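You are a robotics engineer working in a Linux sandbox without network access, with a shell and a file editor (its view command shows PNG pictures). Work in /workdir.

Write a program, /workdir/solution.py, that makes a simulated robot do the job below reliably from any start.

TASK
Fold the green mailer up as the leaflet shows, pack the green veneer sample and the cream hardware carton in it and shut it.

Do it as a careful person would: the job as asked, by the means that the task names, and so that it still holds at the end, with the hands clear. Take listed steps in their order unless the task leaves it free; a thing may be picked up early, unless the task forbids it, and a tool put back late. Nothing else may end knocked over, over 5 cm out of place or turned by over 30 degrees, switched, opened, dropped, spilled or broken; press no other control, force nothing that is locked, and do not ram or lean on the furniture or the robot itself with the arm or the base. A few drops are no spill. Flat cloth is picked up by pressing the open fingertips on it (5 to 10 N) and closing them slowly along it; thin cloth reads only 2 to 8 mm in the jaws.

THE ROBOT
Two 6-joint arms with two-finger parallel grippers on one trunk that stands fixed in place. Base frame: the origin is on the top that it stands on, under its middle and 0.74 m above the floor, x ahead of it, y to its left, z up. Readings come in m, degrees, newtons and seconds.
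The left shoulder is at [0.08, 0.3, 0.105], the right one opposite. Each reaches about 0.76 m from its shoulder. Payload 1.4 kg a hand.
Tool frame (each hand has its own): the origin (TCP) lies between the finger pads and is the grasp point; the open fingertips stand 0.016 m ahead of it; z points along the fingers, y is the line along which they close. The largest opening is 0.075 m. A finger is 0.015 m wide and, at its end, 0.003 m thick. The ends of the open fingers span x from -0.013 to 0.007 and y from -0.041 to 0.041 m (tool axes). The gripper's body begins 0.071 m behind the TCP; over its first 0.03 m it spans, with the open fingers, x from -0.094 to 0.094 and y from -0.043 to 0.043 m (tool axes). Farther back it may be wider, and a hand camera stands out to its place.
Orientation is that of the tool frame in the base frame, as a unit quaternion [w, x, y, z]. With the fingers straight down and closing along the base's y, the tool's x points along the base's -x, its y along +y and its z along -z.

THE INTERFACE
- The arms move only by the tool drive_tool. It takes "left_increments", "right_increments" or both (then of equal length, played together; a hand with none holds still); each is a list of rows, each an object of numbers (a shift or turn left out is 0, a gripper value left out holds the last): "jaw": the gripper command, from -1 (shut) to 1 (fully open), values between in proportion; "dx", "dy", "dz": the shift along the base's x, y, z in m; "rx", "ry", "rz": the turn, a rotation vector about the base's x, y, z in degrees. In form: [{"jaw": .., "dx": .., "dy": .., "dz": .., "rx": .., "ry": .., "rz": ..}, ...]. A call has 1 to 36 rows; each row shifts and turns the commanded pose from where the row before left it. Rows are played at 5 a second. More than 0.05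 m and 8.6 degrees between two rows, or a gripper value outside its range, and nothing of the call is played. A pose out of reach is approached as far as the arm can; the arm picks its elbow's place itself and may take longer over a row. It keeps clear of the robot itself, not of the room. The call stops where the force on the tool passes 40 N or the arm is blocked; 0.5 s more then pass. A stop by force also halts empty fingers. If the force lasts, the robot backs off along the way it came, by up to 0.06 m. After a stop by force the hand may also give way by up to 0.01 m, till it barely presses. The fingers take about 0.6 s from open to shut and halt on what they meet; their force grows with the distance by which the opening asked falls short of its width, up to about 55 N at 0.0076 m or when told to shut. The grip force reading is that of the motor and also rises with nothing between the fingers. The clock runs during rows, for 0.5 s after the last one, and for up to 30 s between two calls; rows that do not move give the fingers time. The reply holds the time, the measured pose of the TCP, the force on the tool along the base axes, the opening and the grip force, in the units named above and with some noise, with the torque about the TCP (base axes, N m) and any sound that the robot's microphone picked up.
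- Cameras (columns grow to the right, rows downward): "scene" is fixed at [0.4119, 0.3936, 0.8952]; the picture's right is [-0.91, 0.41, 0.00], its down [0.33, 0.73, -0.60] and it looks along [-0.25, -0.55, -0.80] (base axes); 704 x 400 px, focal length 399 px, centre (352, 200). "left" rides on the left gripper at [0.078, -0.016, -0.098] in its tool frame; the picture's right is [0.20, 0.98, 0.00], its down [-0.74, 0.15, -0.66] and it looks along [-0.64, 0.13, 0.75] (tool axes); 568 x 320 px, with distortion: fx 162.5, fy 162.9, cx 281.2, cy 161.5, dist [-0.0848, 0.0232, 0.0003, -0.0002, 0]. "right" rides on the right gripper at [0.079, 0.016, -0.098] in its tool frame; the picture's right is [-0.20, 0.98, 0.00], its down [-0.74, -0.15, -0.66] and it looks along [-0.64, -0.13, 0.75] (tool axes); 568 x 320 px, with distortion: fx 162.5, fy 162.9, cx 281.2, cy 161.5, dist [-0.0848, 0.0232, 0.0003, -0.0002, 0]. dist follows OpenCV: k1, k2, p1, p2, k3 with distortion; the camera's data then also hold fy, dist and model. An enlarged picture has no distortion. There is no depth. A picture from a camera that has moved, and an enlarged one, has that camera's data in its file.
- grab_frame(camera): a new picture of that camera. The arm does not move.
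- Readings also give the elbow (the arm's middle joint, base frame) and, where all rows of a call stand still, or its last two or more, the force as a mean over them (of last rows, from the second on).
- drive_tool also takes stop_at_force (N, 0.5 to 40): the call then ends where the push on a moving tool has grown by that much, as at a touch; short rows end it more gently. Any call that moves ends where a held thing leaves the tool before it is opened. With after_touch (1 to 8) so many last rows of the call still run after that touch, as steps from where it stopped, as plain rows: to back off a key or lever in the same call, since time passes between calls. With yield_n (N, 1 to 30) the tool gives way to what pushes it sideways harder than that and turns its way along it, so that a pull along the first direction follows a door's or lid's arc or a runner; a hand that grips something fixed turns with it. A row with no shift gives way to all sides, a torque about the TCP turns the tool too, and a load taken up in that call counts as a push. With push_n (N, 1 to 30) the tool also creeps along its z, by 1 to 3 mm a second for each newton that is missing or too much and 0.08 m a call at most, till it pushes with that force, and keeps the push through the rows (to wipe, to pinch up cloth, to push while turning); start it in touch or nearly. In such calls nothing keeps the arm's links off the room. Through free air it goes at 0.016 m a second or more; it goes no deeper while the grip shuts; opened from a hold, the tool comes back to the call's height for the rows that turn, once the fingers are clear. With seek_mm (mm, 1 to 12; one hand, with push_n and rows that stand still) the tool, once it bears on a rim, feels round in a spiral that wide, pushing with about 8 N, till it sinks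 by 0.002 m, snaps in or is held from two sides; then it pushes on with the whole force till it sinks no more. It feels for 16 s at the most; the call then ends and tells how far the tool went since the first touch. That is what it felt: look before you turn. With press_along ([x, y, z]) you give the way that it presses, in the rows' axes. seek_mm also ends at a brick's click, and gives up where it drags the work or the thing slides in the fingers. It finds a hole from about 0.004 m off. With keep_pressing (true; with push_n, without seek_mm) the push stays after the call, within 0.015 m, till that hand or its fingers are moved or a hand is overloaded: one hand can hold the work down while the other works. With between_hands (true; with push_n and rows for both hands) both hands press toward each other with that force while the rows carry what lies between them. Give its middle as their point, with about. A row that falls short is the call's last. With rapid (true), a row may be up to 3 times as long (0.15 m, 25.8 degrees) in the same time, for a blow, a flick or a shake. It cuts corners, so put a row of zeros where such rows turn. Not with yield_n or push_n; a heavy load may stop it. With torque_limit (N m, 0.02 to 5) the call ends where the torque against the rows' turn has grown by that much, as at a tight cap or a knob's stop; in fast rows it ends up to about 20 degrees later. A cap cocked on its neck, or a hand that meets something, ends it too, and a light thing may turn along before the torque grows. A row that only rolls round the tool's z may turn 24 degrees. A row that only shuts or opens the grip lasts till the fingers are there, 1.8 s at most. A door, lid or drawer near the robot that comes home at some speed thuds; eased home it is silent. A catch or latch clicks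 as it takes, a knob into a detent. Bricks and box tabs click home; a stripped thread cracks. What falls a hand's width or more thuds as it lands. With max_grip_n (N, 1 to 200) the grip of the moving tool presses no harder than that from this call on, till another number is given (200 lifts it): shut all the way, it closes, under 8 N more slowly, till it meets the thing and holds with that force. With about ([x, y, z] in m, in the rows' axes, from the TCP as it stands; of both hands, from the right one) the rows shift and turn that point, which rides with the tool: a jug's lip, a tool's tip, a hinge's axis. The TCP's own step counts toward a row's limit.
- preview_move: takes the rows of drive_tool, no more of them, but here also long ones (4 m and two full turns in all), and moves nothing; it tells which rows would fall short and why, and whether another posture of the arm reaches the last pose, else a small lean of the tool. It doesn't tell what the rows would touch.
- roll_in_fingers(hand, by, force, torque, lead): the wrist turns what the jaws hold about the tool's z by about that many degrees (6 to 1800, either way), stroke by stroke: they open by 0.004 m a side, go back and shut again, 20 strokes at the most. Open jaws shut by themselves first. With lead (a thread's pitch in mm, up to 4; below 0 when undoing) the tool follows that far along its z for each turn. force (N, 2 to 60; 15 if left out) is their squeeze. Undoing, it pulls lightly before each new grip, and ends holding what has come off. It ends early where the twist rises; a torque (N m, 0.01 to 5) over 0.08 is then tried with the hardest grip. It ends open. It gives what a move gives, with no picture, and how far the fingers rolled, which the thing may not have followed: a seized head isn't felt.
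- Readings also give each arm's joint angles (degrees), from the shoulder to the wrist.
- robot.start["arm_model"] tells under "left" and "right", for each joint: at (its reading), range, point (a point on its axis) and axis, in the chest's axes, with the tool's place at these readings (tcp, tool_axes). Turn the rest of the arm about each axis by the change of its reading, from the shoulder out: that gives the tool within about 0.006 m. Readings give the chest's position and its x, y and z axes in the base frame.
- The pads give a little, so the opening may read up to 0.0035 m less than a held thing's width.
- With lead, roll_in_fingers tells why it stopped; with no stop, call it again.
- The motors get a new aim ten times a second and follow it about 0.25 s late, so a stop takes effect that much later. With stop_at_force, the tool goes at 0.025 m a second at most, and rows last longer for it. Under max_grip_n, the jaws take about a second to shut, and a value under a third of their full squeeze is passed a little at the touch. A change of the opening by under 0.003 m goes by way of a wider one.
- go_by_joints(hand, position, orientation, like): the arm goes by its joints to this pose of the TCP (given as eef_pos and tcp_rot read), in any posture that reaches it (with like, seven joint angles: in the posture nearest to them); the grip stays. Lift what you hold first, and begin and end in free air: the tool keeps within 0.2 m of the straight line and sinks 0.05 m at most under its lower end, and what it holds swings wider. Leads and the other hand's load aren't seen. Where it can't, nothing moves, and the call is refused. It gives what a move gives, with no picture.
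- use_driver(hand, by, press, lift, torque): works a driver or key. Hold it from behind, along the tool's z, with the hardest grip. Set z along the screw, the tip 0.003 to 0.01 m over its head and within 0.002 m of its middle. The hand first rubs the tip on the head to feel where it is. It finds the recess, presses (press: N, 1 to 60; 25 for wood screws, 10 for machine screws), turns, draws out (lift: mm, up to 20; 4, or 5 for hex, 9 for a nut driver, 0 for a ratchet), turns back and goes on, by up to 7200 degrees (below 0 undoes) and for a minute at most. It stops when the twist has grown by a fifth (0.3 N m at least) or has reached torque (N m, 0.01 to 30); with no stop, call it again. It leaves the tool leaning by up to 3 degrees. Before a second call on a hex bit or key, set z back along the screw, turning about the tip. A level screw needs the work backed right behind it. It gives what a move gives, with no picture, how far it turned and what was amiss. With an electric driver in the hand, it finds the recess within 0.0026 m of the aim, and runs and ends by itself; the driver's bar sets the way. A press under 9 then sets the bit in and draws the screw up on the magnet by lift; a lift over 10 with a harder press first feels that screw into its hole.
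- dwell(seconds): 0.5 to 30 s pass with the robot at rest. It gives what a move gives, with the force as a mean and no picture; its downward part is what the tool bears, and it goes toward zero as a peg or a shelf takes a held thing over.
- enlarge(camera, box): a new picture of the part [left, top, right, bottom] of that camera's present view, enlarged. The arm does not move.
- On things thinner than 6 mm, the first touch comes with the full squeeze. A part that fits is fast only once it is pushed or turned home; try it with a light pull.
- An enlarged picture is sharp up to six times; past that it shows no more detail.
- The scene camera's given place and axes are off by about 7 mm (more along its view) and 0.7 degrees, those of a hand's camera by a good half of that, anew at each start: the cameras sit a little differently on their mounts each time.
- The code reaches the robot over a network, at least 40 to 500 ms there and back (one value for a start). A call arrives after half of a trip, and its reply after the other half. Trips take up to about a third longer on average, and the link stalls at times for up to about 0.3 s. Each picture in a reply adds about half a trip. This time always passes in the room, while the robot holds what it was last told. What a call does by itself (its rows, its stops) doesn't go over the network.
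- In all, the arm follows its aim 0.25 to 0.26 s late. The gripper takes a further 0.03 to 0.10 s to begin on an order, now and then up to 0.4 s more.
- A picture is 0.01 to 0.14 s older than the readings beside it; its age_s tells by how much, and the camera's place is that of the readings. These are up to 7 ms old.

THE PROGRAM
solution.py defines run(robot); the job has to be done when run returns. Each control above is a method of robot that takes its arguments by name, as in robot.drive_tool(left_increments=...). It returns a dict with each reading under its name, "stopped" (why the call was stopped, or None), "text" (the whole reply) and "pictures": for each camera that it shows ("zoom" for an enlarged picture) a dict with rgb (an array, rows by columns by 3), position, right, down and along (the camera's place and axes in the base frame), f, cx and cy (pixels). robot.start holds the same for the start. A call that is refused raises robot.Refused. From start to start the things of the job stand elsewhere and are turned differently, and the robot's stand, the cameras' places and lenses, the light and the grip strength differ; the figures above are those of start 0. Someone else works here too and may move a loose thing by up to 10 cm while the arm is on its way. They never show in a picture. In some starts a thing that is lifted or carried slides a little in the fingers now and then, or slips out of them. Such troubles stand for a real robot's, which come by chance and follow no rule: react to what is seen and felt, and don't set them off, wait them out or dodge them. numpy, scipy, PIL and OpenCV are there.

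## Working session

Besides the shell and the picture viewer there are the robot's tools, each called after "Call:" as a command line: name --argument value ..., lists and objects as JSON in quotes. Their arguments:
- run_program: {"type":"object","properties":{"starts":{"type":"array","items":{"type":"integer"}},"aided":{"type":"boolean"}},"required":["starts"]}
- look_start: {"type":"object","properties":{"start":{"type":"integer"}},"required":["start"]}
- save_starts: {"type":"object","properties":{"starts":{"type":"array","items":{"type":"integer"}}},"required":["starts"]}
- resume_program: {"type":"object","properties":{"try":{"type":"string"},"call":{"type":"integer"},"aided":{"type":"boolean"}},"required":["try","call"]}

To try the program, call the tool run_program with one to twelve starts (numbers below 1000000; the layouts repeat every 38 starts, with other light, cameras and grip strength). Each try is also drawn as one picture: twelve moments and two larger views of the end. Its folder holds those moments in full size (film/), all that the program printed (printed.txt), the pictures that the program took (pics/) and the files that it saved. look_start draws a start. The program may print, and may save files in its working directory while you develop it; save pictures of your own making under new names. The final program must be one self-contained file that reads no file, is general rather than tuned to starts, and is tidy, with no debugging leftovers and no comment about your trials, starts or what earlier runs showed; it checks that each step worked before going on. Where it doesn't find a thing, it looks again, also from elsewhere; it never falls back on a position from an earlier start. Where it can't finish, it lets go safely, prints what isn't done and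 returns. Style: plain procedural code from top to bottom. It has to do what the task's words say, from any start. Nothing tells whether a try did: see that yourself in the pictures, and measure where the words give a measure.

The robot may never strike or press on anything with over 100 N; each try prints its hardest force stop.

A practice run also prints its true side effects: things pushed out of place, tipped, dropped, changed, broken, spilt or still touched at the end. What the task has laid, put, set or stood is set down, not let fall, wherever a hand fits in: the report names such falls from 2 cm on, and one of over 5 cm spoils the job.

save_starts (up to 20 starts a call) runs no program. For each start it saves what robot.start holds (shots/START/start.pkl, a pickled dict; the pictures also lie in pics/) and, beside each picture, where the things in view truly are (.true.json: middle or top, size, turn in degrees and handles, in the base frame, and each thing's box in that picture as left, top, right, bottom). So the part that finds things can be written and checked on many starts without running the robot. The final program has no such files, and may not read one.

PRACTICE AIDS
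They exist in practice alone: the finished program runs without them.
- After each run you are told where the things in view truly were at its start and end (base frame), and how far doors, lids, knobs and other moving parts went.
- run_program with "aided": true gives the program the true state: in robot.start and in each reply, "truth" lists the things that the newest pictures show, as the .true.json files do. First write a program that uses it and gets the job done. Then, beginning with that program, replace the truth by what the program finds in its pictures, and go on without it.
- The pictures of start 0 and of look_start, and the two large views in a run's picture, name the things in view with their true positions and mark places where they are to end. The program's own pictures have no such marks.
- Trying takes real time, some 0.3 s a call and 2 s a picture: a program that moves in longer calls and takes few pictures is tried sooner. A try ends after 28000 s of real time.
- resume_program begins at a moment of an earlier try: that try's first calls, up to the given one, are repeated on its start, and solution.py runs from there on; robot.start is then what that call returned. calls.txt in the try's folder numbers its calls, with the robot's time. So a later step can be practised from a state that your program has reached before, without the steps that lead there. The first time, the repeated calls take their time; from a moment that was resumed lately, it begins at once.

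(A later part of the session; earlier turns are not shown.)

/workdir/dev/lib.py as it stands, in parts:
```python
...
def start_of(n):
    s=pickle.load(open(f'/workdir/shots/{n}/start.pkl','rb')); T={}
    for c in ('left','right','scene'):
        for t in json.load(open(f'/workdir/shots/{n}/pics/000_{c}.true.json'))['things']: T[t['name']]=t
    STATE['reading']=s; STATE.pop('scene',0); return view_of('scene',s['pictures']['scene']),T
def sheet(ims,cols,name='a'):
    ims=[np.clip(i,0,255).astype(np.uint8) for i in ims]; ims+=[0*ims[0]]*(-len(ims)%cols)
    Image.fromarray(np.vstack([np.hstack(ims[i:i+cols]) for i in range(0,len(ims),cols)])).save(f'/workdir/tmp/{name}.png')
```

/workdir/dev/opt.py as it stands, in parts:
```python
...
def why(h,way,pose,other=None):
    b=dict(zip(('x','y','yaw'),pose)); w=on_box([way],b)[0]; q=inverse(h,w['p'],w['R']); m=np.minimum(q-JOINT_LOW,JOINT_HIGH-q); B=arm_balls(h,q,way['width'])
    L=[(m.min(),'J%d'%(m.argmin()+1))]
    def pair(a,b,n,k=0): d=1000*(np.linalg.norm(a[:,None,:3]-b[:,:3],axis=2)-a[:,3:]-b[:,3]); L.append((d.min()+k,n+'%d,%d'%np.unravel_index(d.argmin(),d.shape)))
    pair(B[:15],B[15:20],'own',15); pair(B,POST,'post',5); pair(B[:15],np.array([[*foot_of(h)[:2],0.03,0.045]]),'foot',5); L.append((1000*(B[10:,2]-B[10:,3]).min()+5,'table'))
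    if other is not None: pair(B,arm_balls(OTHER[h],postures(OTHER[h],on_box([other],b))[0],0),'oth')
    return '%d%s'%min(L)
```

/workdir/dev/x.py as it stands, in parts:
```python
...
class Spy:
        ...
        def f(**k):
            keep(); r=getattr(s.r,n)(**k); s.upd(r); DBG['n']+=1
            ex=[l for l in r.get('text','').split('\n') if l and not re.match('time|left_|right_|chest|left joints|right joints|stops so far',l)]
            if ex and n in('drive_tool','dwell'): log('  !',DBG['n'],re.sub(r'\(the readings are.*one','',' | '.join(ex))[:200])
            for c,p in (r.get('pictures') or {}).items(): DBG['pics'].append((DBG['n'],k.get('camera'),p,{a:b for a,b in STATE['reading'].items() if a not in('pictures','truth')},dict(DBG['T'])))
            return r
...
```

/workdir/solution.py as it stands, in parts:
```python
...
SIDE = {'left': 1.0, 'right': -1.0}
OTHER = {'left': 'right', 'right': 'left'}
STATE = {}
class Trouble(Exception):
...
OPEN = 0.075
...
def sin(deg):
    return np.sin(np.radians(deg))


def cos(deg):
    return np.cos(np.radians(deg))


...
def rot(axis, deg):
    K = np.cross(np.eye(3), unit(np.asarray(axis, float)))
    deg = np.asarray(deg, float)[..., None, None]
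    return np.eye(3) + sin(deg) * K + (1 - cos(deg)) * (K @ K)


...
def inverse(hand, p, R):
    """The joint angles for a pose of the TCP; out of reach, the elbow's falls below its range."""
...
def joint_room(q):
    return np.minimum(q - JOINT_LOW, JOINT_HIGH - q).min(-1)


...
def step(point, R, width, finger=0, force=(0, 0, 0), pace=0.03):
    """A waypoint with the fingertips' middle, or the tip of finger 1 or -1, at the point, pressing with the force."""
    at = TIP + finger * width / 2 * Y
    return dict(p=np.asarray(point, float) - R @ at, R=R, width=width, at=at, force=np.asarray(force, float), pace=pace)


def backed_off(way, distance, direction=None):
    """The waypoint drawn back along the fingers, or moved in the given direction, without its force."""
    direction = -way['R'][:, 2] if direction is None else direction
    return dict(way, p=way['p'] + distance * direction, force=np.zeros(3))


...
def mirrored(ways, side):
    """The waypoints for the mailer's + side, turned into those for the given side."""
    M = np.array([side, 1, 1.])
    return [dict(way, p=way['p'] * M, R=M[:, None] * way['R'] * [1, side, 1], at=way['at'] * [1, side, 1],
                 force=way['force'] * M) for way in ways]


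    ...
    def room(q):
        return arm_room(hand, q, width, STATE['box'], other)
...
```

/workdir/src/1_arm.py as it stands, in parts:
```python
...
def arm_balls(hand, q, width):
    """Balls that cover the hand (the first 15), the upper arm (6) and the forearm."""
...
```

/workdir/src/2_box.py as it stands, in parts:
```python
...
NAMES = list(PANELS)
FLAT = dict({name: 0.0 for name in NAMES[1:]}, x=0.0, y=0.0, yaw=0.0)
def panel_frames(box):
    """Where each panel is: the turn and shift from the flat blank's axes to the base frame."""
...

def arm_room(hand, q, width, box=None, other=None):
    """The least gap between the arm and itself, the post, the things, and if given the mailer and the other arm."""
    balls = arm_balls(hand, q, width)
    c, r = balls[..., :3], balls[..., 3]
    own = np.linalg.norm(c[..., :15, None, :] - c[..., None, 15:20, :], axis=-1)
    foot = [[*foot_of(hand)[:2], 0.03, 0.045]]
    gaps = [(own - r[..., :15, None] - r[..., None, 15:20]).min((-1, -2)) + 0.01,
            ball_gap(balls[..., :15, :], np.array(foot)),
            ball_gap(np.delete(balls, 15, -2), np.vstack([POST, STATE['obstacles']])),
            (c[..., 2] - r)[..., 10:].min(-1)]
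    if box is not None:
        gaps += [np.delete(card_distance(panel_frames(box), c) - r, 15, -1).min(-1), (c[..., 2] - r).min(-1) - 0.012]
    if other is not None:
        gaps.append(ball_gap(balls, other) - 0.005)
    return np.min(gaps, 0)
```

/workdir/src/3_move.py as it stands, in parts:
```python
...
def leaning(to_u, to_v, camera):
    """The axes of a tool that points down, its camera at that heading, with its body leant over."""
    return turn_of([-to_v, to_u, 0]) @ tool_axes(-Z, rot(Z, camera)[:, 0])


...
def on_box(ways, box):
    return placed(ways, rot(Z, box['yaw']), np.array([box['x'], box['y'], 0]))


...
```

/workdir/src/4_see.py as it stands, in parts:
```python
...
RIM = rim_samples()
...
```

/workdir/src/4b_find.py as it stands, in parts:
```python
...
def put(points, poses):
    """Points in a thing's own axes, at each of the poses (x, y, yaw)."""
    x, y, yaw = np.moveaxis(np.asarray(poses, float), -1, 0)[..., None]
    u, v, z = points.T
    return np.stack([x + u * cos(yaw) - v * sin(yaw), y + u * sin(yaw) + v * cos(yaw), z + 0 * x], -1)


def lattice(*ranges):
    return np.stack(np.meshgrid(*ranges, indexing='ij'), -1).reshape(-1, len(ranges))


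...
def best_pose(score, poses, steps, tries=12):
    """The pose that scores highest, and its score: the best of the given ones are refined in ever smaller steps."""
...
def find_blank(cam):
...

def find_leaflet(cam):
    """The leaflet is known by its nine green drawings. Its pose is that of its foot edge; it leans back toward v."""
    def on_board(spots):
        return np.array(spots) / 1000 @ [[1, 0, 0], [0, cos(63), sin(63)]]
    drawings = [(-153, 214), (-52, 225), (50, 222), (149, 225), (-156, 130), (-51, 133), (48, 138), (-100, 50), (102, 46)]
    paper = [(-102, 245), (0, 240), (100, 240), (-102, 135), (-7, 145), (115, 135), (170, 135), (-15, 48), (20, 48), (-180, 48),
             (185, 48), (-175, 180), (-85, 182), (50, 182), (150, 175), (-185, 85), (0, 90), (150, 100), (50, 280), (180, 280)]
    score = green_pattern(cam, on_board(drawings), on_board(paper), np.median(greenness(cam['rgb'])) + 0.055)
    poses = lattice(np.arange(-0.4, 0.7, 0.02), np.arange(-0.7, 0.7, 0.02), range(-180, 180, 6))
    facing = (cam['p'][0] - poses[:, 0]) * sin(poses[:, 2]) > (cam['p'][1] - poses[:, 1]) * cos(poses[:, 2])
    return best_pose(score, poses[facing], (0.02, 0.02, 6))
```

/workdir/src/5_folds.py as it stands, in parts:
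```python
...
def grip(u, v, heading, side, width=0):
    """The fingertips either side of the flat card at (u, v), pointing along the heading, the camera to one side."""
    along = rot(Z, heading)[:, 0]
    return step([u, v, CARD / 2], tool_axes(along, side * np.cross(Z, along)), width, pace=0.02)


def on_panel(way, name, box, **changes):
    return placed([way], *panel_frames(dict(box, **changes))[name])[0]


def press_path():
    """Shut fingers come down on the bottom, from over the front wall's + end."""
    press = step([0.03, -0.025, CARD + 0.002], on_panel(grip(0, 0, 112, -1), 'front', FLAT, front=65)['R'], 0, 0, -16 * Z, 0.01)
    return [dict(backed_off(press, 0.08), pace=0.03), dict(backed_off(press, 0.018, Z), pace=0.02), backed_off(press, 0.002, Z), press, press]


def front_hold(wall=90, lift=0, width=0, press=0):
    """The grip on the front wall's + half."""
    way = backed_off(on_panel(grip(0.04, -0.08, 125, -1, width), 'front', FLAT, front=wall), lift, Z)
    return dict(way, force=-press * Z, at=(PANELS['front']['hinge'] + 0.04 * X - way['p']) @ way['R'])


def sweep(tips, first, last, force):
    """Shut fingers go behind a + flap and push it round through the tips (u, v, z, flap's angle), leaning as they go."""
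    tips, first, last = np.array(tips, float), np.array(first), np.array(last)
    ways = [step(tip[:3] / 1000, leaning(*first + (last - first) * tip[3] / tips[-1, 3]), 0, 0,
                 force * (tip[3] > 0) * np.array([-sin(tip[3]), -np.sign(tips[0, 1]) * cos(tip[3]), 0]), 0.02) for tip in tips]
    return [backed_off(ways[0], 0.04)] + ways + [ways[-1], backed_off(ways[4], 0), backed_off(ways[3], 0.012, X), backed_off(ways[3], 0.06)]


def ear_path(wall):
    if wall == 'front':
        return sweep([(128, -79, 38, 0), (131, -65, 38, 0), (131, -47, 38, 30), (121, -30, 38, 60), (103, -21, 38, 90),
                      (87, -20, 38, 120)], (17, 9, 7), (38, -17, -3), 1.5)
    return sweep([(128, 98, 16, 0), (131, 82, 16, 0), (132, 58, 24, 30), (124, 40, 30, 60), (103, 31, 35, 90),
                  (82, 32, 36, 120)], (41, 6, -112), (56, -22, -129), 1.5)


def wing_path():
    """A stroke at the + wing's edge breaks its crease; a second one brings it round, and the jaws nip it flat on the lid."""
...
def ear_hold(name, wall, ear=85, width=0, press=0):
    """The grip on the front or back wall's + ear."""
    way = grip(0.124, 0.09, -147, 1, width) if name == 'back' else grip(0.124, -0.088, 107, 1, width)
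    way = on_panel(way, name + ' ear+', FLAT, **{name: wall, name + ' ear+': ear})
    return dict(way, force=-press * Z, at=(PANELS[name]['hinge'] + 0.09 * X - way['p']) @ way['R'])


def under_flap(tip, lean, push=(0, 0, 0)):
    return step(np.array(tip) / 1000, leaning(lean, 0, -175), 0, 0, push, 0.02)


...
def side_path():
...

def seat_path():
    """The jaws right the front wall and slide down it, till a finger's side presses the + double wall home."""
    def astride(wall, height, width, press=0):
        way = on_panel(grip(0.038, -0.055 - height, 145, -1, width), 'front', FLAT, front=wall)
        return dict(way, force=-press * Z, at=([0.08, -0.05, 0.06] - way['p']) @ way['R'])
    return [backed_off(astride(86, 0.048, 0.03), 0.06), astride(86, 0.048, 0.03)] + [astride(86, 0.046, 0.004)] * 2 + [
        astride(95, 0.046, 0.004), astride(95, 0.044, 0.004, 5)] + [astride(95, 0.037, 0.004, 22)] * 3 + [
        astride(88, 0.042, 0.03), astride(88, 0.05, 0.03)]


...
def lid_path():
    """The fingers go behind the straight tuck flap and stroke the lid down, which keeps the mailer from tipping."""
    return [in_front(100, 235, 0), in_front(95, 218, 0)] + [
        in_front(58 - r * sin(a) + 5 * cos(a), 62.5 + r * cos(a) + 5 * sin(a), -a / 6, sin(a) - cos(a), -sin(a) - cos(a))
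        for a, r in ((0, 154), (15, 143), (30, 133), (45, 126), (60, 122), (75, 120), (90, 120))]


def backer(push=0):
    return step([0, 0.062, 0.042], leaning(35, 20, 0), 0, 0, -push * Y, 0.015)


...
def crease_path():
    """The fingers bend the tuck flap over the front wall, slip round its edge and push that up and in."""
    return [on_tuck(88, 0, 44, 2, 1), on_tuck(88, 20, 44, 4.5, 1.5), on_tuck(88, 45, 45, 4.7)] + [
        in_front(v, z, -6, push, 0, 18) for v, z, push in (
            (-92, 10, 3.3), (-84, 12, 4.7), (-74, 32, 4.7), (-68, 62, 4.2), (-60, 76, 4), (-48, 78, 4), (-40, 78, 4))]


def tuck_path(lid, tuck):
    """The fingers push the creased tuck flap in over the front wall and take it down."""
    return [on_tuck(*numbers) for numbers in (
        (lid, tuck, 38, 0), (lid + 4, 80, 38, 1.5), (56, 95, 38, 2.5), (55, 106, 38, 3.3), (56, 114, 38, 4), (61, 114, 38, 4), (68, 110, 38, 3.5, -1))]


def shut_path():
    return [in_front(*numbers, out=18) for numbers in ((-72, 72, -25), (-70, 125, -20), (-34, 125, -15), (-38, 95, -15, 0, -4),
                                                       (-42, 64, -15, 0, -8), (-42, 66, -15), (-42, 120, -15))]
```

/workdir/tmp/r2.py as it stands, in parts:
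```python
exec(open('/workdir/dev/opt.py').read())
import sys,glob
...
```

View /workdir/tmp/a.png

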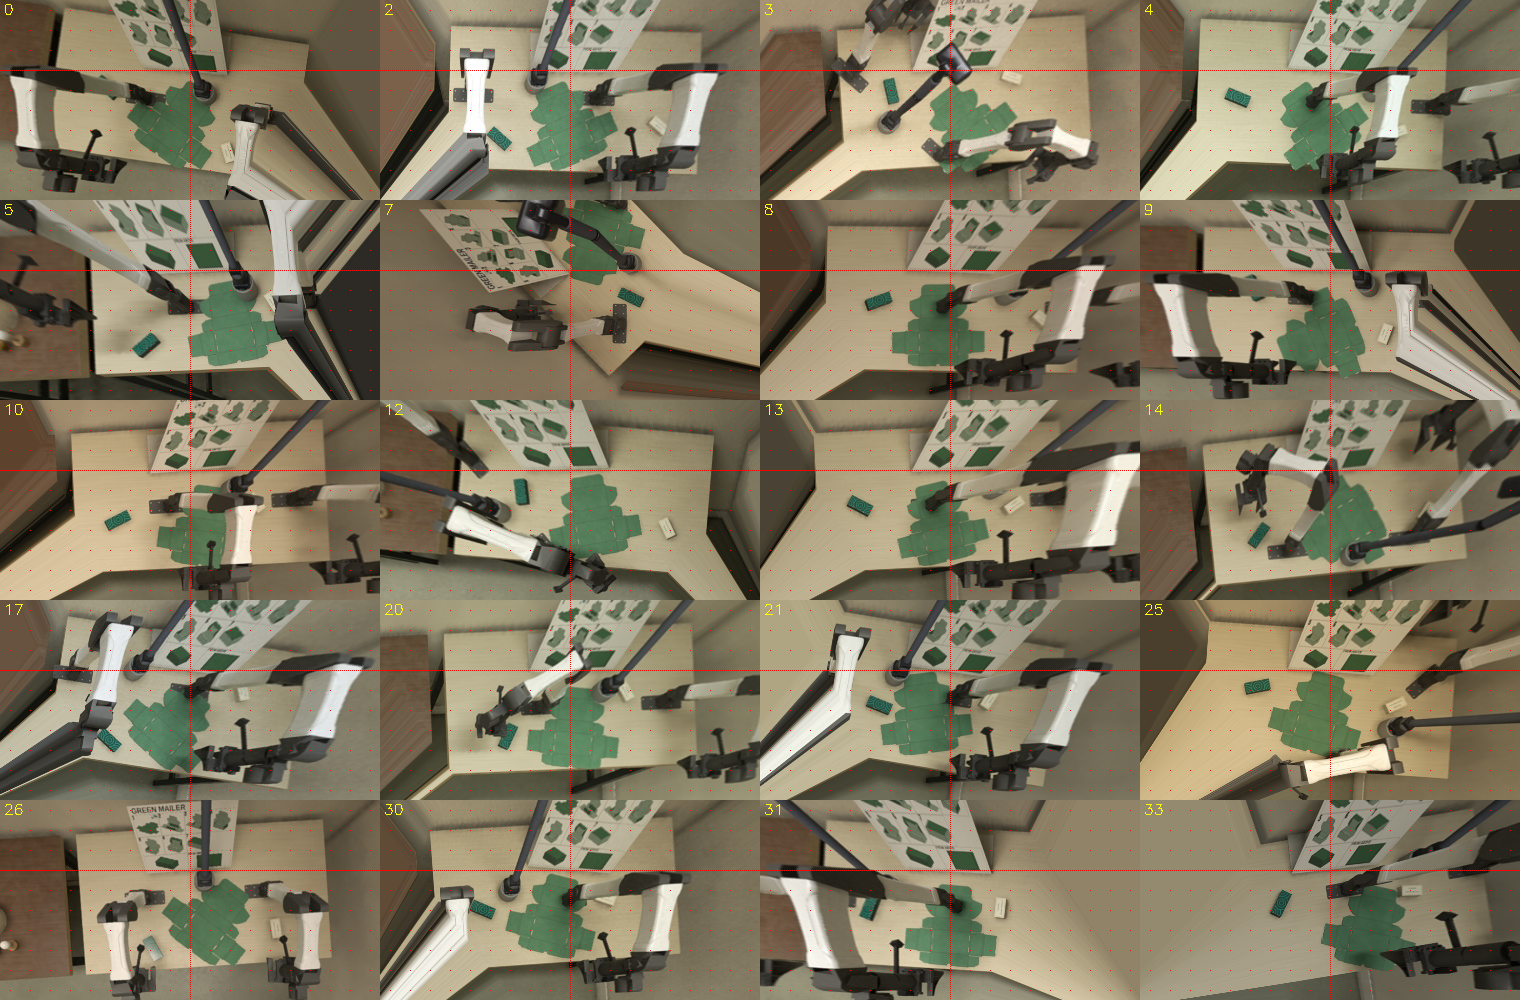

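```bash
cd /workdir
python3 - <<'E'
s=open('src/2_box.py').read()
s=s.replace('''def arm_room(''','''def from_leaflet(points):
    """The points along the leaflet's foot edge, behind that edge and above the table."""
    x, y, yaw = STATE['leaflet']
    return np.moveaxis((points - [x, y, 0]) @ rot(Z, yaw), -1, 0)


def leaflet_distance(points):
    """The distance to the leaflet and to the wall behind it."""
    a, b, z = from_leaflet(points)
    beyond = np.array([z * cos(63) - b * sin(63), abs(a) - 0.21, z - 0.265])
    return np.minimum(np.hypot(np.maximum(beyond[::2].max(0), 0), np.maximum(beyond[1], 0)) + np.minimum(beyond.max(0), 0), 0.28 - b)


def on_table(points):
    """How far the points lie within the part of the table that is sure to be there; the leaflet stands at its back middle."""
    a, b, _ = from_leaflet(points)
    return np.min([0.53 - abs(a), b + 0.47 - 0.06 * abs(a), 0.15 - b], 0)


def arm_room(''')
s=s.replace('''            (c[..., 2] - r)[..., 10:].min(-1)]''','''            (c[..., 2] - r)[..., 10:].min(-1), (leaflet_distance(c) - r).min(-1) - 0.008]''')
open('src/2_box.py','w').write(s)
s=open('src/4b_find.py').read()
s=s.replace('def find_leaflet(cam):','def find_leaflet(cam, blank):').replace('"""The leaflet is known by its nine green drawings. Its pose','"""The leaflet faces the blank and is known by its nine green drawings. Its pose')
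a=s.index("    poses = lattice(np.arange(-0.4, 0.7, 0.02)")
s=s[:a]+'''    yaws = lattice(blank[:1], blank[1:2], range(-180, 180, 6))
    poses = put(lattice(np.arange(-0.25, 0.25, 0.015), np.arange(0.18, 0.5, 0.015), [0]), yaws) + yaws[:, None] * Z
    return best_pose(score, poses.reshape(-1, 3), (0.015, 0.015, 6))


'''
open('src/4b_find.py','w').write(s)
s=open('src/5_folds.py').read()
s=s.replace('''def sweep(''','''def wing_catch():
    """The open jaws come in from the side and take the + wing of the lifted blank, then sink with it."""
    catch = backed_off(on_panel(grip(0.105, 0.16, 197, 1, OPEN), 'wing+', FLAT, **{'wing+': 28}), 0.038, Z)
    return [backed_off(catch, 0.08, X), catch, dict(catch, width=0),
            on_panel(grip(0.105, 0.17, 197, 1), 'wing+', FLAT, back=18, **{'wing+': 25})]


def back_path():
    """With the + wing loose between the jaws, the hand folds the back wall over and lets it come back."""
    ways = []
    for wall, wing, heading, push in ((20, 25, 197, 0), (45, 20, 197, 1.5), (70, 12, 197, 1.5), (95, 5, 202, 1.5), (118, 0, 212, 1.5),
                                      (128, 0, 220, 2), (128, 0, 220, 2), (95, 5, 205, 0), (57, 8, 197, 0)):
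        R = grip(0, 0, heading, 1)['R']
        ways.append(on_panel(step([0.1, 0.173, 0], R, 0.03, -np.sign(R[2, 1]), push * Z, 0.02), 'wing+', FLAT, back=wall, **{'wing+': wing}))
    return ways + [backed_off(ways[-1], 0.07)]


def sweep(''')
s=s.replace('''def seat_path(''','''def flap_path():
    """The fingers push the + side flap past upright, so that it stays clear of the ears."""
    return side_path()[4:6] + [under_flap((107, -8, 72), 45, (-1.5, 0, 0))] + [under_flap((80, -8, 58), 45, (-2, 0, 0))] * 2 + [
        under_flap((150, -8, 58), 45), under_flap((200, -8, 90), 45)]


def seat_path(''')
open('src/5_folds.py','w').write(s)
E
grep -n -A4 '^def pre' runs/044_start26/solution.py | tail -6
cat > tmp/f.py <<'E'
exec(open('/workdir/dev/lib.py').read()); import time,sys
def room_at(jobs,poses):
    keep=np.arange(len(poses)); room=np.full(len(poses),99.); balls={}
    B=rot(Z,poses[:,2]); t=poses*[1,1,0]
    for stage in (0,1):
      for h,ways in jobs.items():
        for w in mirrored(ways,-SIDE[h]):
            if not len(keep): return room
            q=inverse(h,B[keep]@w['p']+t[keep],B[keep]@w['R'])
            room[keep]=np.minimum(room[keep],joint_room(q) if stage==0 else 500*arm_room(h,q,w['width'])); keep=keep[room[keep]>0]
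    return room
H=lambda f:[backed_off(front_hold(f,0,.04),.06),front_hold(f)]
J=dict(back=(wing_catch()+back_path(),[front_hold(52,.12)]+H(68)+press_path()),ears=(ear_path('front')+ear_path('back'),H(72)+H(90)),
 pre=(side_path()[:4]+flap_path(),[front_hold(70,.075)]+H(54)),side1=(side_path()+seat_path(),[front_hold(70,.075),front_hold(54)]+H(80)+[backed_off(ear_hold('back',60,63),.06),ear_hold('back',60,63),ear_hold('back',89),backed_off(ear_hold('back',86),.06)]),
 side2=(side_path()[3:]+seat_path(),H(88)),wing=(wing_path(),H(88)),lid=(lid_path()+crease_path()+tuck_path(52,64)+shut_path(),[backer(),backed_off(backer(),.06,Z)]))
G=lattice(np.arange(.14,.40,.01),np.arange(-.25,.26,.0125),range(-142,-38,4))
if __name__=='__main__':
  out={}
  for n in range(40):
    cam,T=start_of(n); out[n],s=find_leaflet(cam,find_blank(cam)[0])
    if n in(7,18): print(n,out[n],s)
  pickle.dump(out,open('tmp/leaf.pkl','wb'))
  for n in (19,12,3,14,25):
    STATE['leaflet']=out[n]; print('==',n,out[n])
    for k,(a,b) in J.items():
        print(k,end=' ')
        for h in SIDE:
            r=room_at({h:a,OTHER[h]:b},G); i=r.argmax(); print('%s %.0f (%.0f,%.0f,%.0f) n%d'%(h[0],r[i],*G[i]*[1000,1000,1],(r>4).sum()),end=' ')
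        print(end='| ')
    print()
E
time python3 tmp/f.py
```

```text
--
946:def pre(h):
947-    lift_flap(h); P=side_path(); up=under_flap((80,-8,58),45,(-2,0,0))
948-    move(h,at(h,P[4:6]+[under_flap((107,-8,72),45,(-1.5,0,0)),up,up])); look(); say('max',h); move(h,at(h,[under_flap((150,-8,58),45),under_flap((200,-8,90),45)])); look(); say('set')
949-def main(robot):
950-    resume(robot); unhold('left'); park('left'); look(); hold('right',70); shift('right',.255,-.005,-102,f=70); pre('left')
7 [  0.4256  -0.1018 -48.9   ] 0.42265100431525043
18 [ -0.1253  -0.1267 100.8   ] 0.4569869036436002
== 19 [-0.1523  0.2323 90.3   ]
back l 20 (390,-25,-66) n1231 r 20 (390,25,-114) n1241 | ears l 20 (390,13,-74) n3409 r 20 (390,-12,-106) n3409 | pre l 15 (390,-62,-98) n1979 r 15 (390,63,-82) n2000 | side1 l 5 (390,-187,-102) n1690 r 5 (390,188,-78) n1690 | side2 l 9 (390,113,-94) n3004 r 9 (390,-112,-86) n2990 | wing l 18 (350,100,-78) n2403 r 18 (350,-100,-102) n2403 | lid l 20 (290,0,-98) n1049 r 20 (290,0,-82) n1049 | 
== 12 [  0.4016  -0.0452 -40.2   ]
back l -0 (340,13,-46) n0 r 11 (250,13,-102) n70 | ears l -0 (240,150,-42) n0 r 19 (270,-25,-90) n689 | pre l 7 (160,13,-42) n5 r 15 (320,-12,-90) n677 | side1 l -0 (150,213,-62) n0 r 4 (300,-150,-106) n0 | side2 l 1 (150,-25,-106) n0 r 9 (330,-75,-78) n1110 | wing l -0 (220,-162,-106) n0 r 18 (260,-12,-82) n1103 | lid l 16 (260,-100,-106) n314 r 6 (200,-37,-66) n9 | 
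== 3 [  0.4177  -0.0466 -48.9   ]
back l -0 (340,13,-46) n0 r 17 (250,50,-106) n192 | ears l -0 (390,-50,-78) n0 r 20 (300,-12,-94) n1196 | pre l 11 (260,25,-86) n153 r 15 (360,0,-90) n1285 | side1 l 3 (240,-12,-94) n0 r 4 (300,63,-62) n31 | side2 l 8 (190,0,-110) n41 r 9 (380,-87,-82) n1742 | wing l 9 (170,38,-94) n47 r 18 (260,-12,-82) n1646 | lid l 20 (260,-75,-106) n542 r 11 (220,-50,-74) n94 | 
== 14 [  0.4488   0.0193 -96.    ]
back l 17 (350,38,-54) n351 r 16 (380,-75,-126) n281 | ears l 20 (390,113,-66) n1853 r 20 (390,-87,-114) n1614 | pre l 15 (390,-12,-90) n1767 r 15 (390,-25,-94) n1654 | side1 l 5 (380,-137,-98) n1092 r 5 (390,63,-90) n1008 | side2 l 9 (390,113,-94) n2330 r 9 (360,-87,-82) n2042 | wing l 18 (350,100,-78) n2108 r 18 (350,-100,-102) n1920 | lid l 20 (280,13,-98) n913 r 20 (280,-12,-82) n997 | 
== 25 [   0.4051    0.0092 -130.8   ]
back l 18 (260,-50,-74) n174 r -0 (240,25,-122) n0 | ears l 20 (290,-12,-90) n1305 r -0 (240,-150,-138) n0 | pre l 15 (360,-25,-94) n1398 r 11 (320,-137,-114) n180 | side1 l 4 (290,25,-114) n125 r 4 (250,-12,-90) n0 | side2 l 9 (390,113,-94) n1942 r 8 (190,-37,-74) n42 | wing l 18 (260,13,-98) n1835 r 9 (190,-50,-94) n65 | lid l 13 (230,50,-102) n173 r 20 (270,63,-78) n667 | 
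real	1m29.895s
user	1m29.258s
sys	0m9.998s
```

```bash
cd /workdir && cat > tmp/g.py <<'E'
__name__='x'; exec(open('/workdir/tmp/f.py').read()); exec(open('/workdir/dev/opt.py').read().split('\n',1)[1])
out=pickle.load(open('/workdir/tmp/leaf.pkl','rb'))
def leaf(n):
    T=start_of(n)[1]; t=T.get('leaflet')
    STATE['leaflet']=np.r_[t['centre'][:2]-0.0965*rot(Z,t['yaw'])[:2,1],t['yaw']] if t else out[n]
def corners(box): 
    F=panel_frames(dict(box,x=0,y=0,yaw=0)); return np.array([F[NAMES[int(k)]][0]@[u,v,0]+F[NAMES[int(k)]][1] for k,u,v,_,_ in RIM[::6]])
def fits(box,G):
    G=G[on_table(put(np.array([[0,.05,0],[0,-.04,0]]),G)).min(1)>0.02]; return G[leaflet_distance(put(corners(box),G)).min(1)>0.012]
def bind(h,ways,pose,side=None):
    L=[]
    for i,w in enumerate(mirrored(ways,side or -SIDE[h])):
        s=why(h,w,pose); b=on_box([w],dict(zip(('x','y','yaw'),pose)))[0]; B=arm_balls(h,inverse(h,b['p'],b['R']),w['width']); d=1000*(leaflet_distance(B[:,:3])-B[:,3])
        L+=[(int(re.match('-?[0-9]+',s)[0]),'%s@%d'%(s,i)),(d.min(),'%dleaf%d@%d'%(d.min(),d.argmin(),i))]
    seen={}
    for v,s in sorted(L): seen.setdefault(re.search('J.|[a-z]+',s)[0],s)
    return ' '.join(list(seen.values())[:3])
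SHAPE=dict(back=dict(FLAT,front=65),ears=dict(FLAT,front=65,back=58),pre=dict(FLAT,front=65,back=58),side1=dict(FLAT,front=65,back=58),side2=dict(FLAT,back=85,**{'outer+':45,'outer-':45}),wing=dict(FLAT,back=85,**{'outer+':90,'outer-':90}))
SHAPE['lid']=SHAPE['wing']
G=lattice(np.arange(.12,.38,.0125),np.arange(-.33,.2,.0125),range(-160,-20,5))
def room_at(jobs,poses,low=-8,sides={}):
    keep=np.arange(len(poses)); room=np.full(len(poses),99.)
    B=rot(Z,poses[:,2]); t=poses*[1,1,0]
    for stage in (0,1):
      for h,ways in jobs.items():
        for w in mirrored(ways,sides.get(h,-SIDE[h])):
            if not len(keep): return room
            q=inverse(h,B[keep]@w['p']+t[keep],B[keep]@w['R'])
            room[keep]=np.minimum(room[keep],joint_room(q) if stage==0 else 1000*arm_room(h,q,w['width'])); room[room<=low]=-99; keep=keep[room[keep]>low]
    return room
def report(n,keys):
    leaf(n); print('==',n)
    for k in keys:
        a,b=J[k]; g=fits(SHAPE[k.split('_')[0]],G)
        for h in SIDE:
            r=room_at({h:a,OTHER[h]:b},g); i=r.argmax()
            print(k,h[0],*(('%.0f (%.0f,%.0f,%.0f) n%d'%(r[i],*g[i]*[1000,1000,1],(r>6).sum()),bind(h,a,g[i]),'/',bind(OTHER[h],b,g[i])) if r[i]>-99 else '-'))
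E
cat > tmp/t.py <<'E'
exec(open('/workdir/tmp/g.py').read())
J['ears_f']=(ear_path('front'),J['ears'][1]); J['ears_b']=(ear_path('back'),J['ears'][1]); del J['ears']
report(int(sys.argv[1]),J)
E
(python3 tmp/t.py 27 > tmp/o1 & python3 tmp/t.py 12 > tmp/o2; wait); cat tmp/o1 tmp/o2
```

```text
== 27
back l -
back r -
pre l 10 (158,8,-40) n18 10J1@0 11J6@7 12J4@10 / 9J3@2 15J6@1 178leaf4@2
pre r 6 (132,133,-60) n0 5J6@7 28J4@0 88leaf3@7 / 6J4@1 18post9,2@2 106leaf20@0
side1 l -
side1 r -
side2 l 5 (158,-30,-110) n0 10J6@4 18J3@3 20table@21 / 10post26,7@1 14own14,0@0 207leaf4@1
side2 r 17 (233,8,-65) n210 17J4@1 21table@21 25J6@15 / 33J3@1 118leaf1@1
wing l 7 (145,-30,-35) n3 6J4@0 9J6@11 92leaf20@6 / 8J6@0 170leaf26@1
wing r 16 (183,-5,-75) n231 16J4@4 16J6@11 127leaf0@11 / 25own14,0@0 30post8,2@1 125leaf20@0
lid l 17 (245,-130,-105) n25 16J3@0 24post24,10@26 30J4@28 / 18J4@1 128leaf7@0
lid r 14 (220,-42,-75) n19 14J4@0 22post26,8@26 31J3@8 / 25leaf12@0 40J4@1 45table@0
ears_f l 22 (233,-42,-65) n85 29own14,0@9 33J3@6 37J4@0 / 21J3@1 24J4@2 164leaf5@3
ears_f r 16 (132,120,-55) n16 20J4@0 40J3@6 45table@4 / 15J4@0 21J3@3 25post9,2@1
ears_b l 2 (245,-80,-65) n0 2J6@6 4J3@5 14leaf5@1 / 16J4@2 16J6@0 22J3@1
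ears_b r 16 (220,-117,-90) n15 15J4@0 20own14,0@5 172leaf3@1 / 21post11,7@0 45table@2 133leaf14@3
== 12
back l -
back r -
pre l 10 (158,8,-40) n12 10J1@0 11J6@7 12J4@10 / 9J3@2 15J6@1 164leaf4@2
pre r 4 (320,-305,-135) n0 3J4@10 314leaf4@7 / 16J3@0 30table@2 33leaf14@1
side1 l -
side1 r -
side2 l -
side2 r 16 (195,-30,-70) n31 17J4@1 19J3@4 21table@21 / 21post26,9@0 115leaf20@0
wing l 7 (145,-30,-35) n3 6J4@0 9J6@11 61leaf20@6 / 8J6@0 160leaf26@1
wing r 14 (183,-5,-70) n46 13J4@4 22J6@11 110leaf0@11 / 19post26,9@0 92leaf20@0
lid l 13 (245,-142,-100) n12 19post23,11@26 25J3@0 28J4@28 / 12J4@1 126leaf7@0
lid r 7 (195,-30,-65) n2 7J4@0 15post26,8@26 31J3@8 / 18leaf13@0 45table@0
ears_f l 15 (220,-80,-65) n7 20post26,7@6 41J3@9 103leaf0@5 / 16J4@2 18J3@1 20J6@0
ears_f r 3 (120,-117,-160) n0 2J4@10 5J6@6 11post26,7@1 / 12J4@2 14J6@0 16leaf14@0
ears_b l -
ears_b r 10 (283,-280,-125) n5 9J4@0 16own14,0@6 309leaf4@6 / 9J3@2 45table@0 66leaf14@0
```

```bash
cd /workdir && cat > tmp/t.py <<'E'
exec(open('/workdir/tmp/g.py').read())
for n in (3,6,7,11,12,14,15,25,27,37):
    leaf(n); L=STATE['leaflet']; c=put(np.array([[-.21,0,0],[.21,0,0]]),L); print(n,np.round(c[:,:2]*1000).astype(int).tolist(),round(L[2]),end=' | ')
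print()
J['ears_f']=(ear_path('front'),J['ears'][1]); J['ears_b']=(ear_path('back'),J['ears'][1]); del J['ears'],J['lid']
leaf(27)
for k,(a,b) in J.items():
  for h,poses in (('left',((.2,-.1,-90),(.22,-.15,-105))),('right',((.19,-.03,-80),(.2,-.1,-105),(.3,-.25,-135)))):
    if k in('side2','wing') and h=='right' or k=='ears_f' and h=='left' or k=='ears_b' and h=='right': continue
    for p in poses: print(k,h[0],p,'box%d'%(1000*leaflet_distance(put(corners(SHAPE[k.split('_')[0]]),p)).min()),bind(h,a,p),'/',bind(OTHER[h],b,p))
E
python3 tmp/t.py
```

```text
3 [[275, 77], [572, -220]] -45 | 6 [[326, 31], [617, -272]] -46 | 7 [[311, 54], [587, -263]] -49 | 11 [[400, -32], [631, -383]] -57 | 12 [[224, 89], [550, -175]] -39 | 14 [[422, 260], [422, -160]] -90 | 15 [[264, 61], [577, -219]] -42 | 25 [[550, 177], [253, -120]] -135 | 27 [[287, 56], [599, -225]] -42 | 37 [[347, 2], [654, -285]] -43 | 
back l (0.2, -0.1, -90) box-57 -167leaf26@1 20J3@10 20J5@13 / -32own13,0@2 190leaf4@6
back l (0.22, -0.15, -105) box-20 -154leaf26@0 -23J3@0 17J5@13 / -52own13,0@2 206leaf7@6
back r (0.19, -0.03, -80) box-111 -17J4@0 10own11,0@10 18J5@6 / -44post26,9@0 122leaf0@6
back r (0.2, -0.1, -105) box-34 -35own13,0@8 -17J4@13 24J5@5 / -18post26,10@0 111leaf14@6
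back r (0.3, -0.25, -135) box-6 -21J4@13 -20own8,0@10 -17J6@8 / 25leaf14@1 39J6@1 45table@4
pre l (0.2, -0.1, -90) box26 -26J6@7 4own11,0@1 67leaf9@7 / -51own13,0@1 231leaf4@2
pre l (0.22, -0.15, -105) box-20 -42leaf26@9 -6J6@7 / -44own13,0@2 244leaf4@2
pre r (0.19, -0.03, -80) box21 10J4@10 25J3@7 186leaf0@7 / -50post26,6@2 161leaf20@0
pre r (0.2, -0.1, -105) box0 -37own8,0@2 246leaf0@7 / -12post26,7@1 137leaf20@1
pre r (0.3, -0.25, -135) box-6 3J4@10 14own8,0@2 291leaf4@7 / 15leaf14@1 32table@2 38J6@1
side1 l (0.2, -0.1, -90) box26 -26J6@7 -1post14,2@13 4own11,0@1 / -33own13,0@1 215leaf0@5
side1 l (0.22, -0.15, -105) box-20 -37leaf26@4 -4J6@7 19table@24 / -45own13,0@3 242leaf4@3
side1 r (0.19, -0.03, -80) box21 5own14,0@18 11J4@0 14J3@19 / -50post26,6@1 33J3@5 50leaf3@5
side1 r (0.2, -0.1, -105) box0 -56J6@7 -56own9,0@6 25J3@15 / -10post26,6@1 12table@6 43J3@3
side1 r (0.3, -0.25, -135) box-6 -29own9,0@7 6J4@0 24J3@14 / -29J3@5 11table@6 25J4@2
side2 l (0.2, -0.1, -90) box30 -26J6@4 -1post14,2@10 18table@21 / -18own14,0@0 224leaf4@1
side2 l (0.22, -0.15, -105) box40 -37leaf26@1 -4J6@4 19table@21 / -35own13,0@1 240leaf4@1
wing l (0.2, -0.1, -90) box30 -24J6@11 -10leaf26@1 / -18own14,0@0 224leaf4@1
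wing l (0.22, -0.15, -105) box40 -57leaf26@0 -9J6@11 / -35own13,0@1 240leaf4@1
ears_f r (0.19, -0.03, -80) box21 15J4@0 18J3@6 21own14,0@1 / -29post26,8@0 35J3@3 137leaf20@0
ears_f r (0.2, -0.1, -105) box0 -55own13,0@6 248leaf4@6 / 35post9,2@1 45table@2 108leaf14@3
ears_f r (0.3, -0.25, -135) box-6 -16own13,0@6 6J4@10 286leaf0@6 / -14J3@2 27leaf14@0 39J6@0
ears_b l (0.2, -0.1, -90) box26 -88leaf26@1 12J3@6 45table@0 / -29own13,0@1 223leaf4@3
ears_b l (0.22, -0.15, -105) box-20 -93leaf26@0 31J4@0 34J6@6 / -51own13,0@1 240leaf4@3
```

```bash
cd /workdir && cat >> tmp/g.py <<'E'
G=lattice(np.arange(.13,.45,.015),np.arange(-.42,.2,.015),range(-172,-20,6))
def FH(wall,lift=0,hd=125,w=0): return backed_off(on_panel(grip(0.04,-0.08,hd,-1,w),'front',FLAT,front=wall),lift,Z)
HV=lambda f,hd:[backed_off(FH(f,0,hd,.04),.06),FH(f,0,hd)]
HOLD=dict(up=lambda hd:HV(88,hd),lift=lambda hd:[FH(70,.075,hd),FH(54,0,hd)],ears=lambda hd:[FH(90,0,hd)],
  back=lambda hd:[FH(52,.12,hd)]+HV(68,hd)+[dict(w,R=FH(65,0,hd)['R']) for w in press_path()],side1=lambda hd:HV(85,hd)+J['side1'][1][-4:])
@lru_cache(999)
def holder(n,h,kind,shape):
    leaf(n); g=fits(SHAPE[shape],G); R=np.array([room_at({OTHER[h]:HOLD[kind](hd)},g,0) for hd in (100,125,140)]); r=R.max(0); return g[r>0],r[r>0],R.argmax(0)[r>0],STATE['leaflet']
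def best(n,h,ways,kind,shape,v=0,low=-8):
    g,rh,hv,STATE['leaflet']=holder(n,h,kind,shape); r=np.minimum(rh,room_at({h:ways},g,low)); i=r.argmax()
    if v<0: return r[i]
    if r[i]<=-99: return '-'
    return '%.0f(%.0f,%.0f,%.0f)h%d n%d'%(r[i],*g[i]*[100,100,1],hv[i],(r>6).sum())+(' '+bind(h,ways,g[i]) if v else '')
E
cat > tmp/t.py <<'E'
exec(open('/workdir/tmp/g.py').read()); h=sys.argv[1]; _u=under_flap
for c in (-175,-135,-90,-45,0,90,135):
    under_flap=lambda tip,lean,push=(0,0,0): step(np.array(tip)/1000,leaning(lean,0,c),0,0,push)
    if abs(c)>60: print(h[0],'pre',c,*[best(n,h,side_path()[:4]+flap_path(),'lift','pre') for n in (19,27,12)],sep=' | ')
    if c in(-175,0):
        W=wing_path()
        if c==0: W=W[:9]+[dict(w,R=w['R']*[-1,-1,1]) for w in W[9:]]
        print(h[0],'wing',c,*[best(n,h,W,'up','wing') for n in (19,27,12)],sep=' | ')
    if c==-90: P=side_path(); print(h[0],'side2',*[best(n,h,P[4:6]+[under_flap((81,-6,84),33),under_flap((71,-6,59),22)]+P[12:]+seat_path(),'up','side2',n!=19) for n in (19,27,12)],sep=' | ')
under_flap=_u
print(h[0],'side1',*[best(n,h,side_path()[5:]+seat_path(),'side1','side2',n!=19,-25) for n in (19,27,12)],sep=' | ')
for k in('front','back'): print(h[0],'ear',k,*[best(n,h,ear_path(k),'ears','ears',n!=19,-25) for n in (19,27,12)],sep=' | ')
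print(h[0],'back',*[best(n,h,J['back'][0],'back','back',1,-30) for n in (19,27,12)],sep=' | ')
E
time (python3 tmp/t.py left > tmp/o1 & python3 tmp/t.py right > tmp/o2; wait); cat tmp/o1 tmp/o2
```

```text
l | pre | -175 | 12(15,-15,-124)h1 n21 | 12(18,2,-34)h1 n14 | 11(15,0,-40)h0 n8
l | wing | -175 | 18(19,-3,-112)h0 n276 | 9(13,-18,-130)h0 n3 | 8(13,-18,-130)h0 n3
l | pre | -135 | 17(24,0,-88)h1 n33 | 10(13,-13,-100)h0 n4 | -3(13,-12,-94)h0 n0
l | pre | -90 | 14(13,-13,-118)h1 n28 | 13(31,-13,-58)h0 n20 | 6(33,-16,-58)h0 n0
l | side2 | 17(24,0,-112)h1 n418 | 15(21,-3,-94)h0 n379 18J3@11 19table@16 27leaf9@2 | 13(13,-18,-136)h0 n206 19table@16 20J4@3 20leaf11@0
l | wing | 0 | 32(24,-3,-76)h1 n580 | 28(22,-6,-76)h1 n707 | 20(21,-9,-70)h0 n417
l | pre | 90 | 8(24,-9,-64)h0 n1 | 13(33,-16,-64)h0 n12 | 3(31,-19,-64)h0 n0
l | pre | 135 | 16(25,-1,-46)h0 n5 | 11(22,-3,-52)h0 n12 | 10(15,3,-40)h1 n5
l | side1 | 9(22,-6,-106)h0 n5 | -4(19,-4,-100)h0 n0 -4J6@2 19table@19 20J3@14 | -14(34,-25,-94)h0 n0 -14J6@0 -12J3@12 -3leaf9@0
l | ear | front | 36(22,-9,-76)h0 n782 | 36(24,-9,-76)h0 n591 36J4@0 37J3@6 45table@1 | 32(25,-12,-64)h0 n346 38J4@0 40post14,2@6 45table@1
l | ear | back | 25(21,-6,-106)h0 n441 | 9(25,-33,-94)h0 n2 16J6@6 19leaf9@0 29J3@1 | 9(25,-33,-94)h0 n1 16J6@6 16leaf9@0 29J3@1
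l | back | 16(24,-3,-70)h0 n12 15J3@7 19J5@13 130leaf20@7 | - | -
r | pre | -175 | 13(19,-1,-148)h0 n74 | 8(13,14,-58)h1 n1 | 4(31,-30,-142)h1 n0
r | wing | -175 | 17(18,5,-64)h0 n274 | 17(18,5,-64)h0 n215 | 17(18,2,-70)h0 n57
r | pre | -135 | 15(24,3,-88)h1 n41 | 14(13,14,-64)h1 n13 | 3(31,-30,-136)h1 n0
r | pre | -90 | 14(13,14,-64)h1 n31 | 14(13,14,-64)h1 n13 | 1(31,-30,-136)h1 n0
r | side2 | 17(24,-1,-70)h1 n470 | 17(24,-1,-70)h1 n291 16J4@0 21table@16 26J6@10 | 16(18,2,-58)h0 n57 16J4@0 21table@16 25J6@10
r | wing | 0 | 33(24,2,-100)h1 n645 | 28(21,2,-88)h0 n463 | 18(16,6,-76)h0 n50
r | pre | 90 | 5(24,9,-118)h0 n0 | -1(13,18,-82)h0 n0 | -5(16,-13,-172)h0 n0
r | pre | 135 | 13(24,3,-130)h0 n18 | 3(13,-1,-130)h1 n0 | 2(34,-31,-130)h1 n0
r | side1 | 9(24,5,-76)h0 n10 | 7(33,-21,-118)h1 n1 15own14,0@7 16J3@2 17J4@0 | 6(34,-22,-112)h1 n0 5J6@13 14J4@0 15own14,0@7
r | ear | front | 36(24,9,-106)h0 n839 | 24(18,5,-76)h0 n233 24J4@0 25J3@6 148leaf4@6 | 12(13,5,-64)h2 n33 21J4@0 25J3@6 147leaf4@6
r | ear | back | 26(22,6,-76)h0 n449 | 22(18,2,-70)h0 n173 21J3@6 22J4@0 34leaf3@1 | 19(18,-6,-76)h0 n48 18J4@0 19J3@6 105leaf3@1
r | back | 18(24,6,-106)h0 n14 18J3@7 22J5@13 265leaf9@10 | -24(31,-30,-142)h1 n0 -23J4@13 -17J6@8 -13own8,0@10 | -24(31,-30,-142)h1 n0 -23J4@13 -17J6@8 -13own8,0@10
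real	0m17.422s
user	0m27.429s
sys	0m3.327s
```

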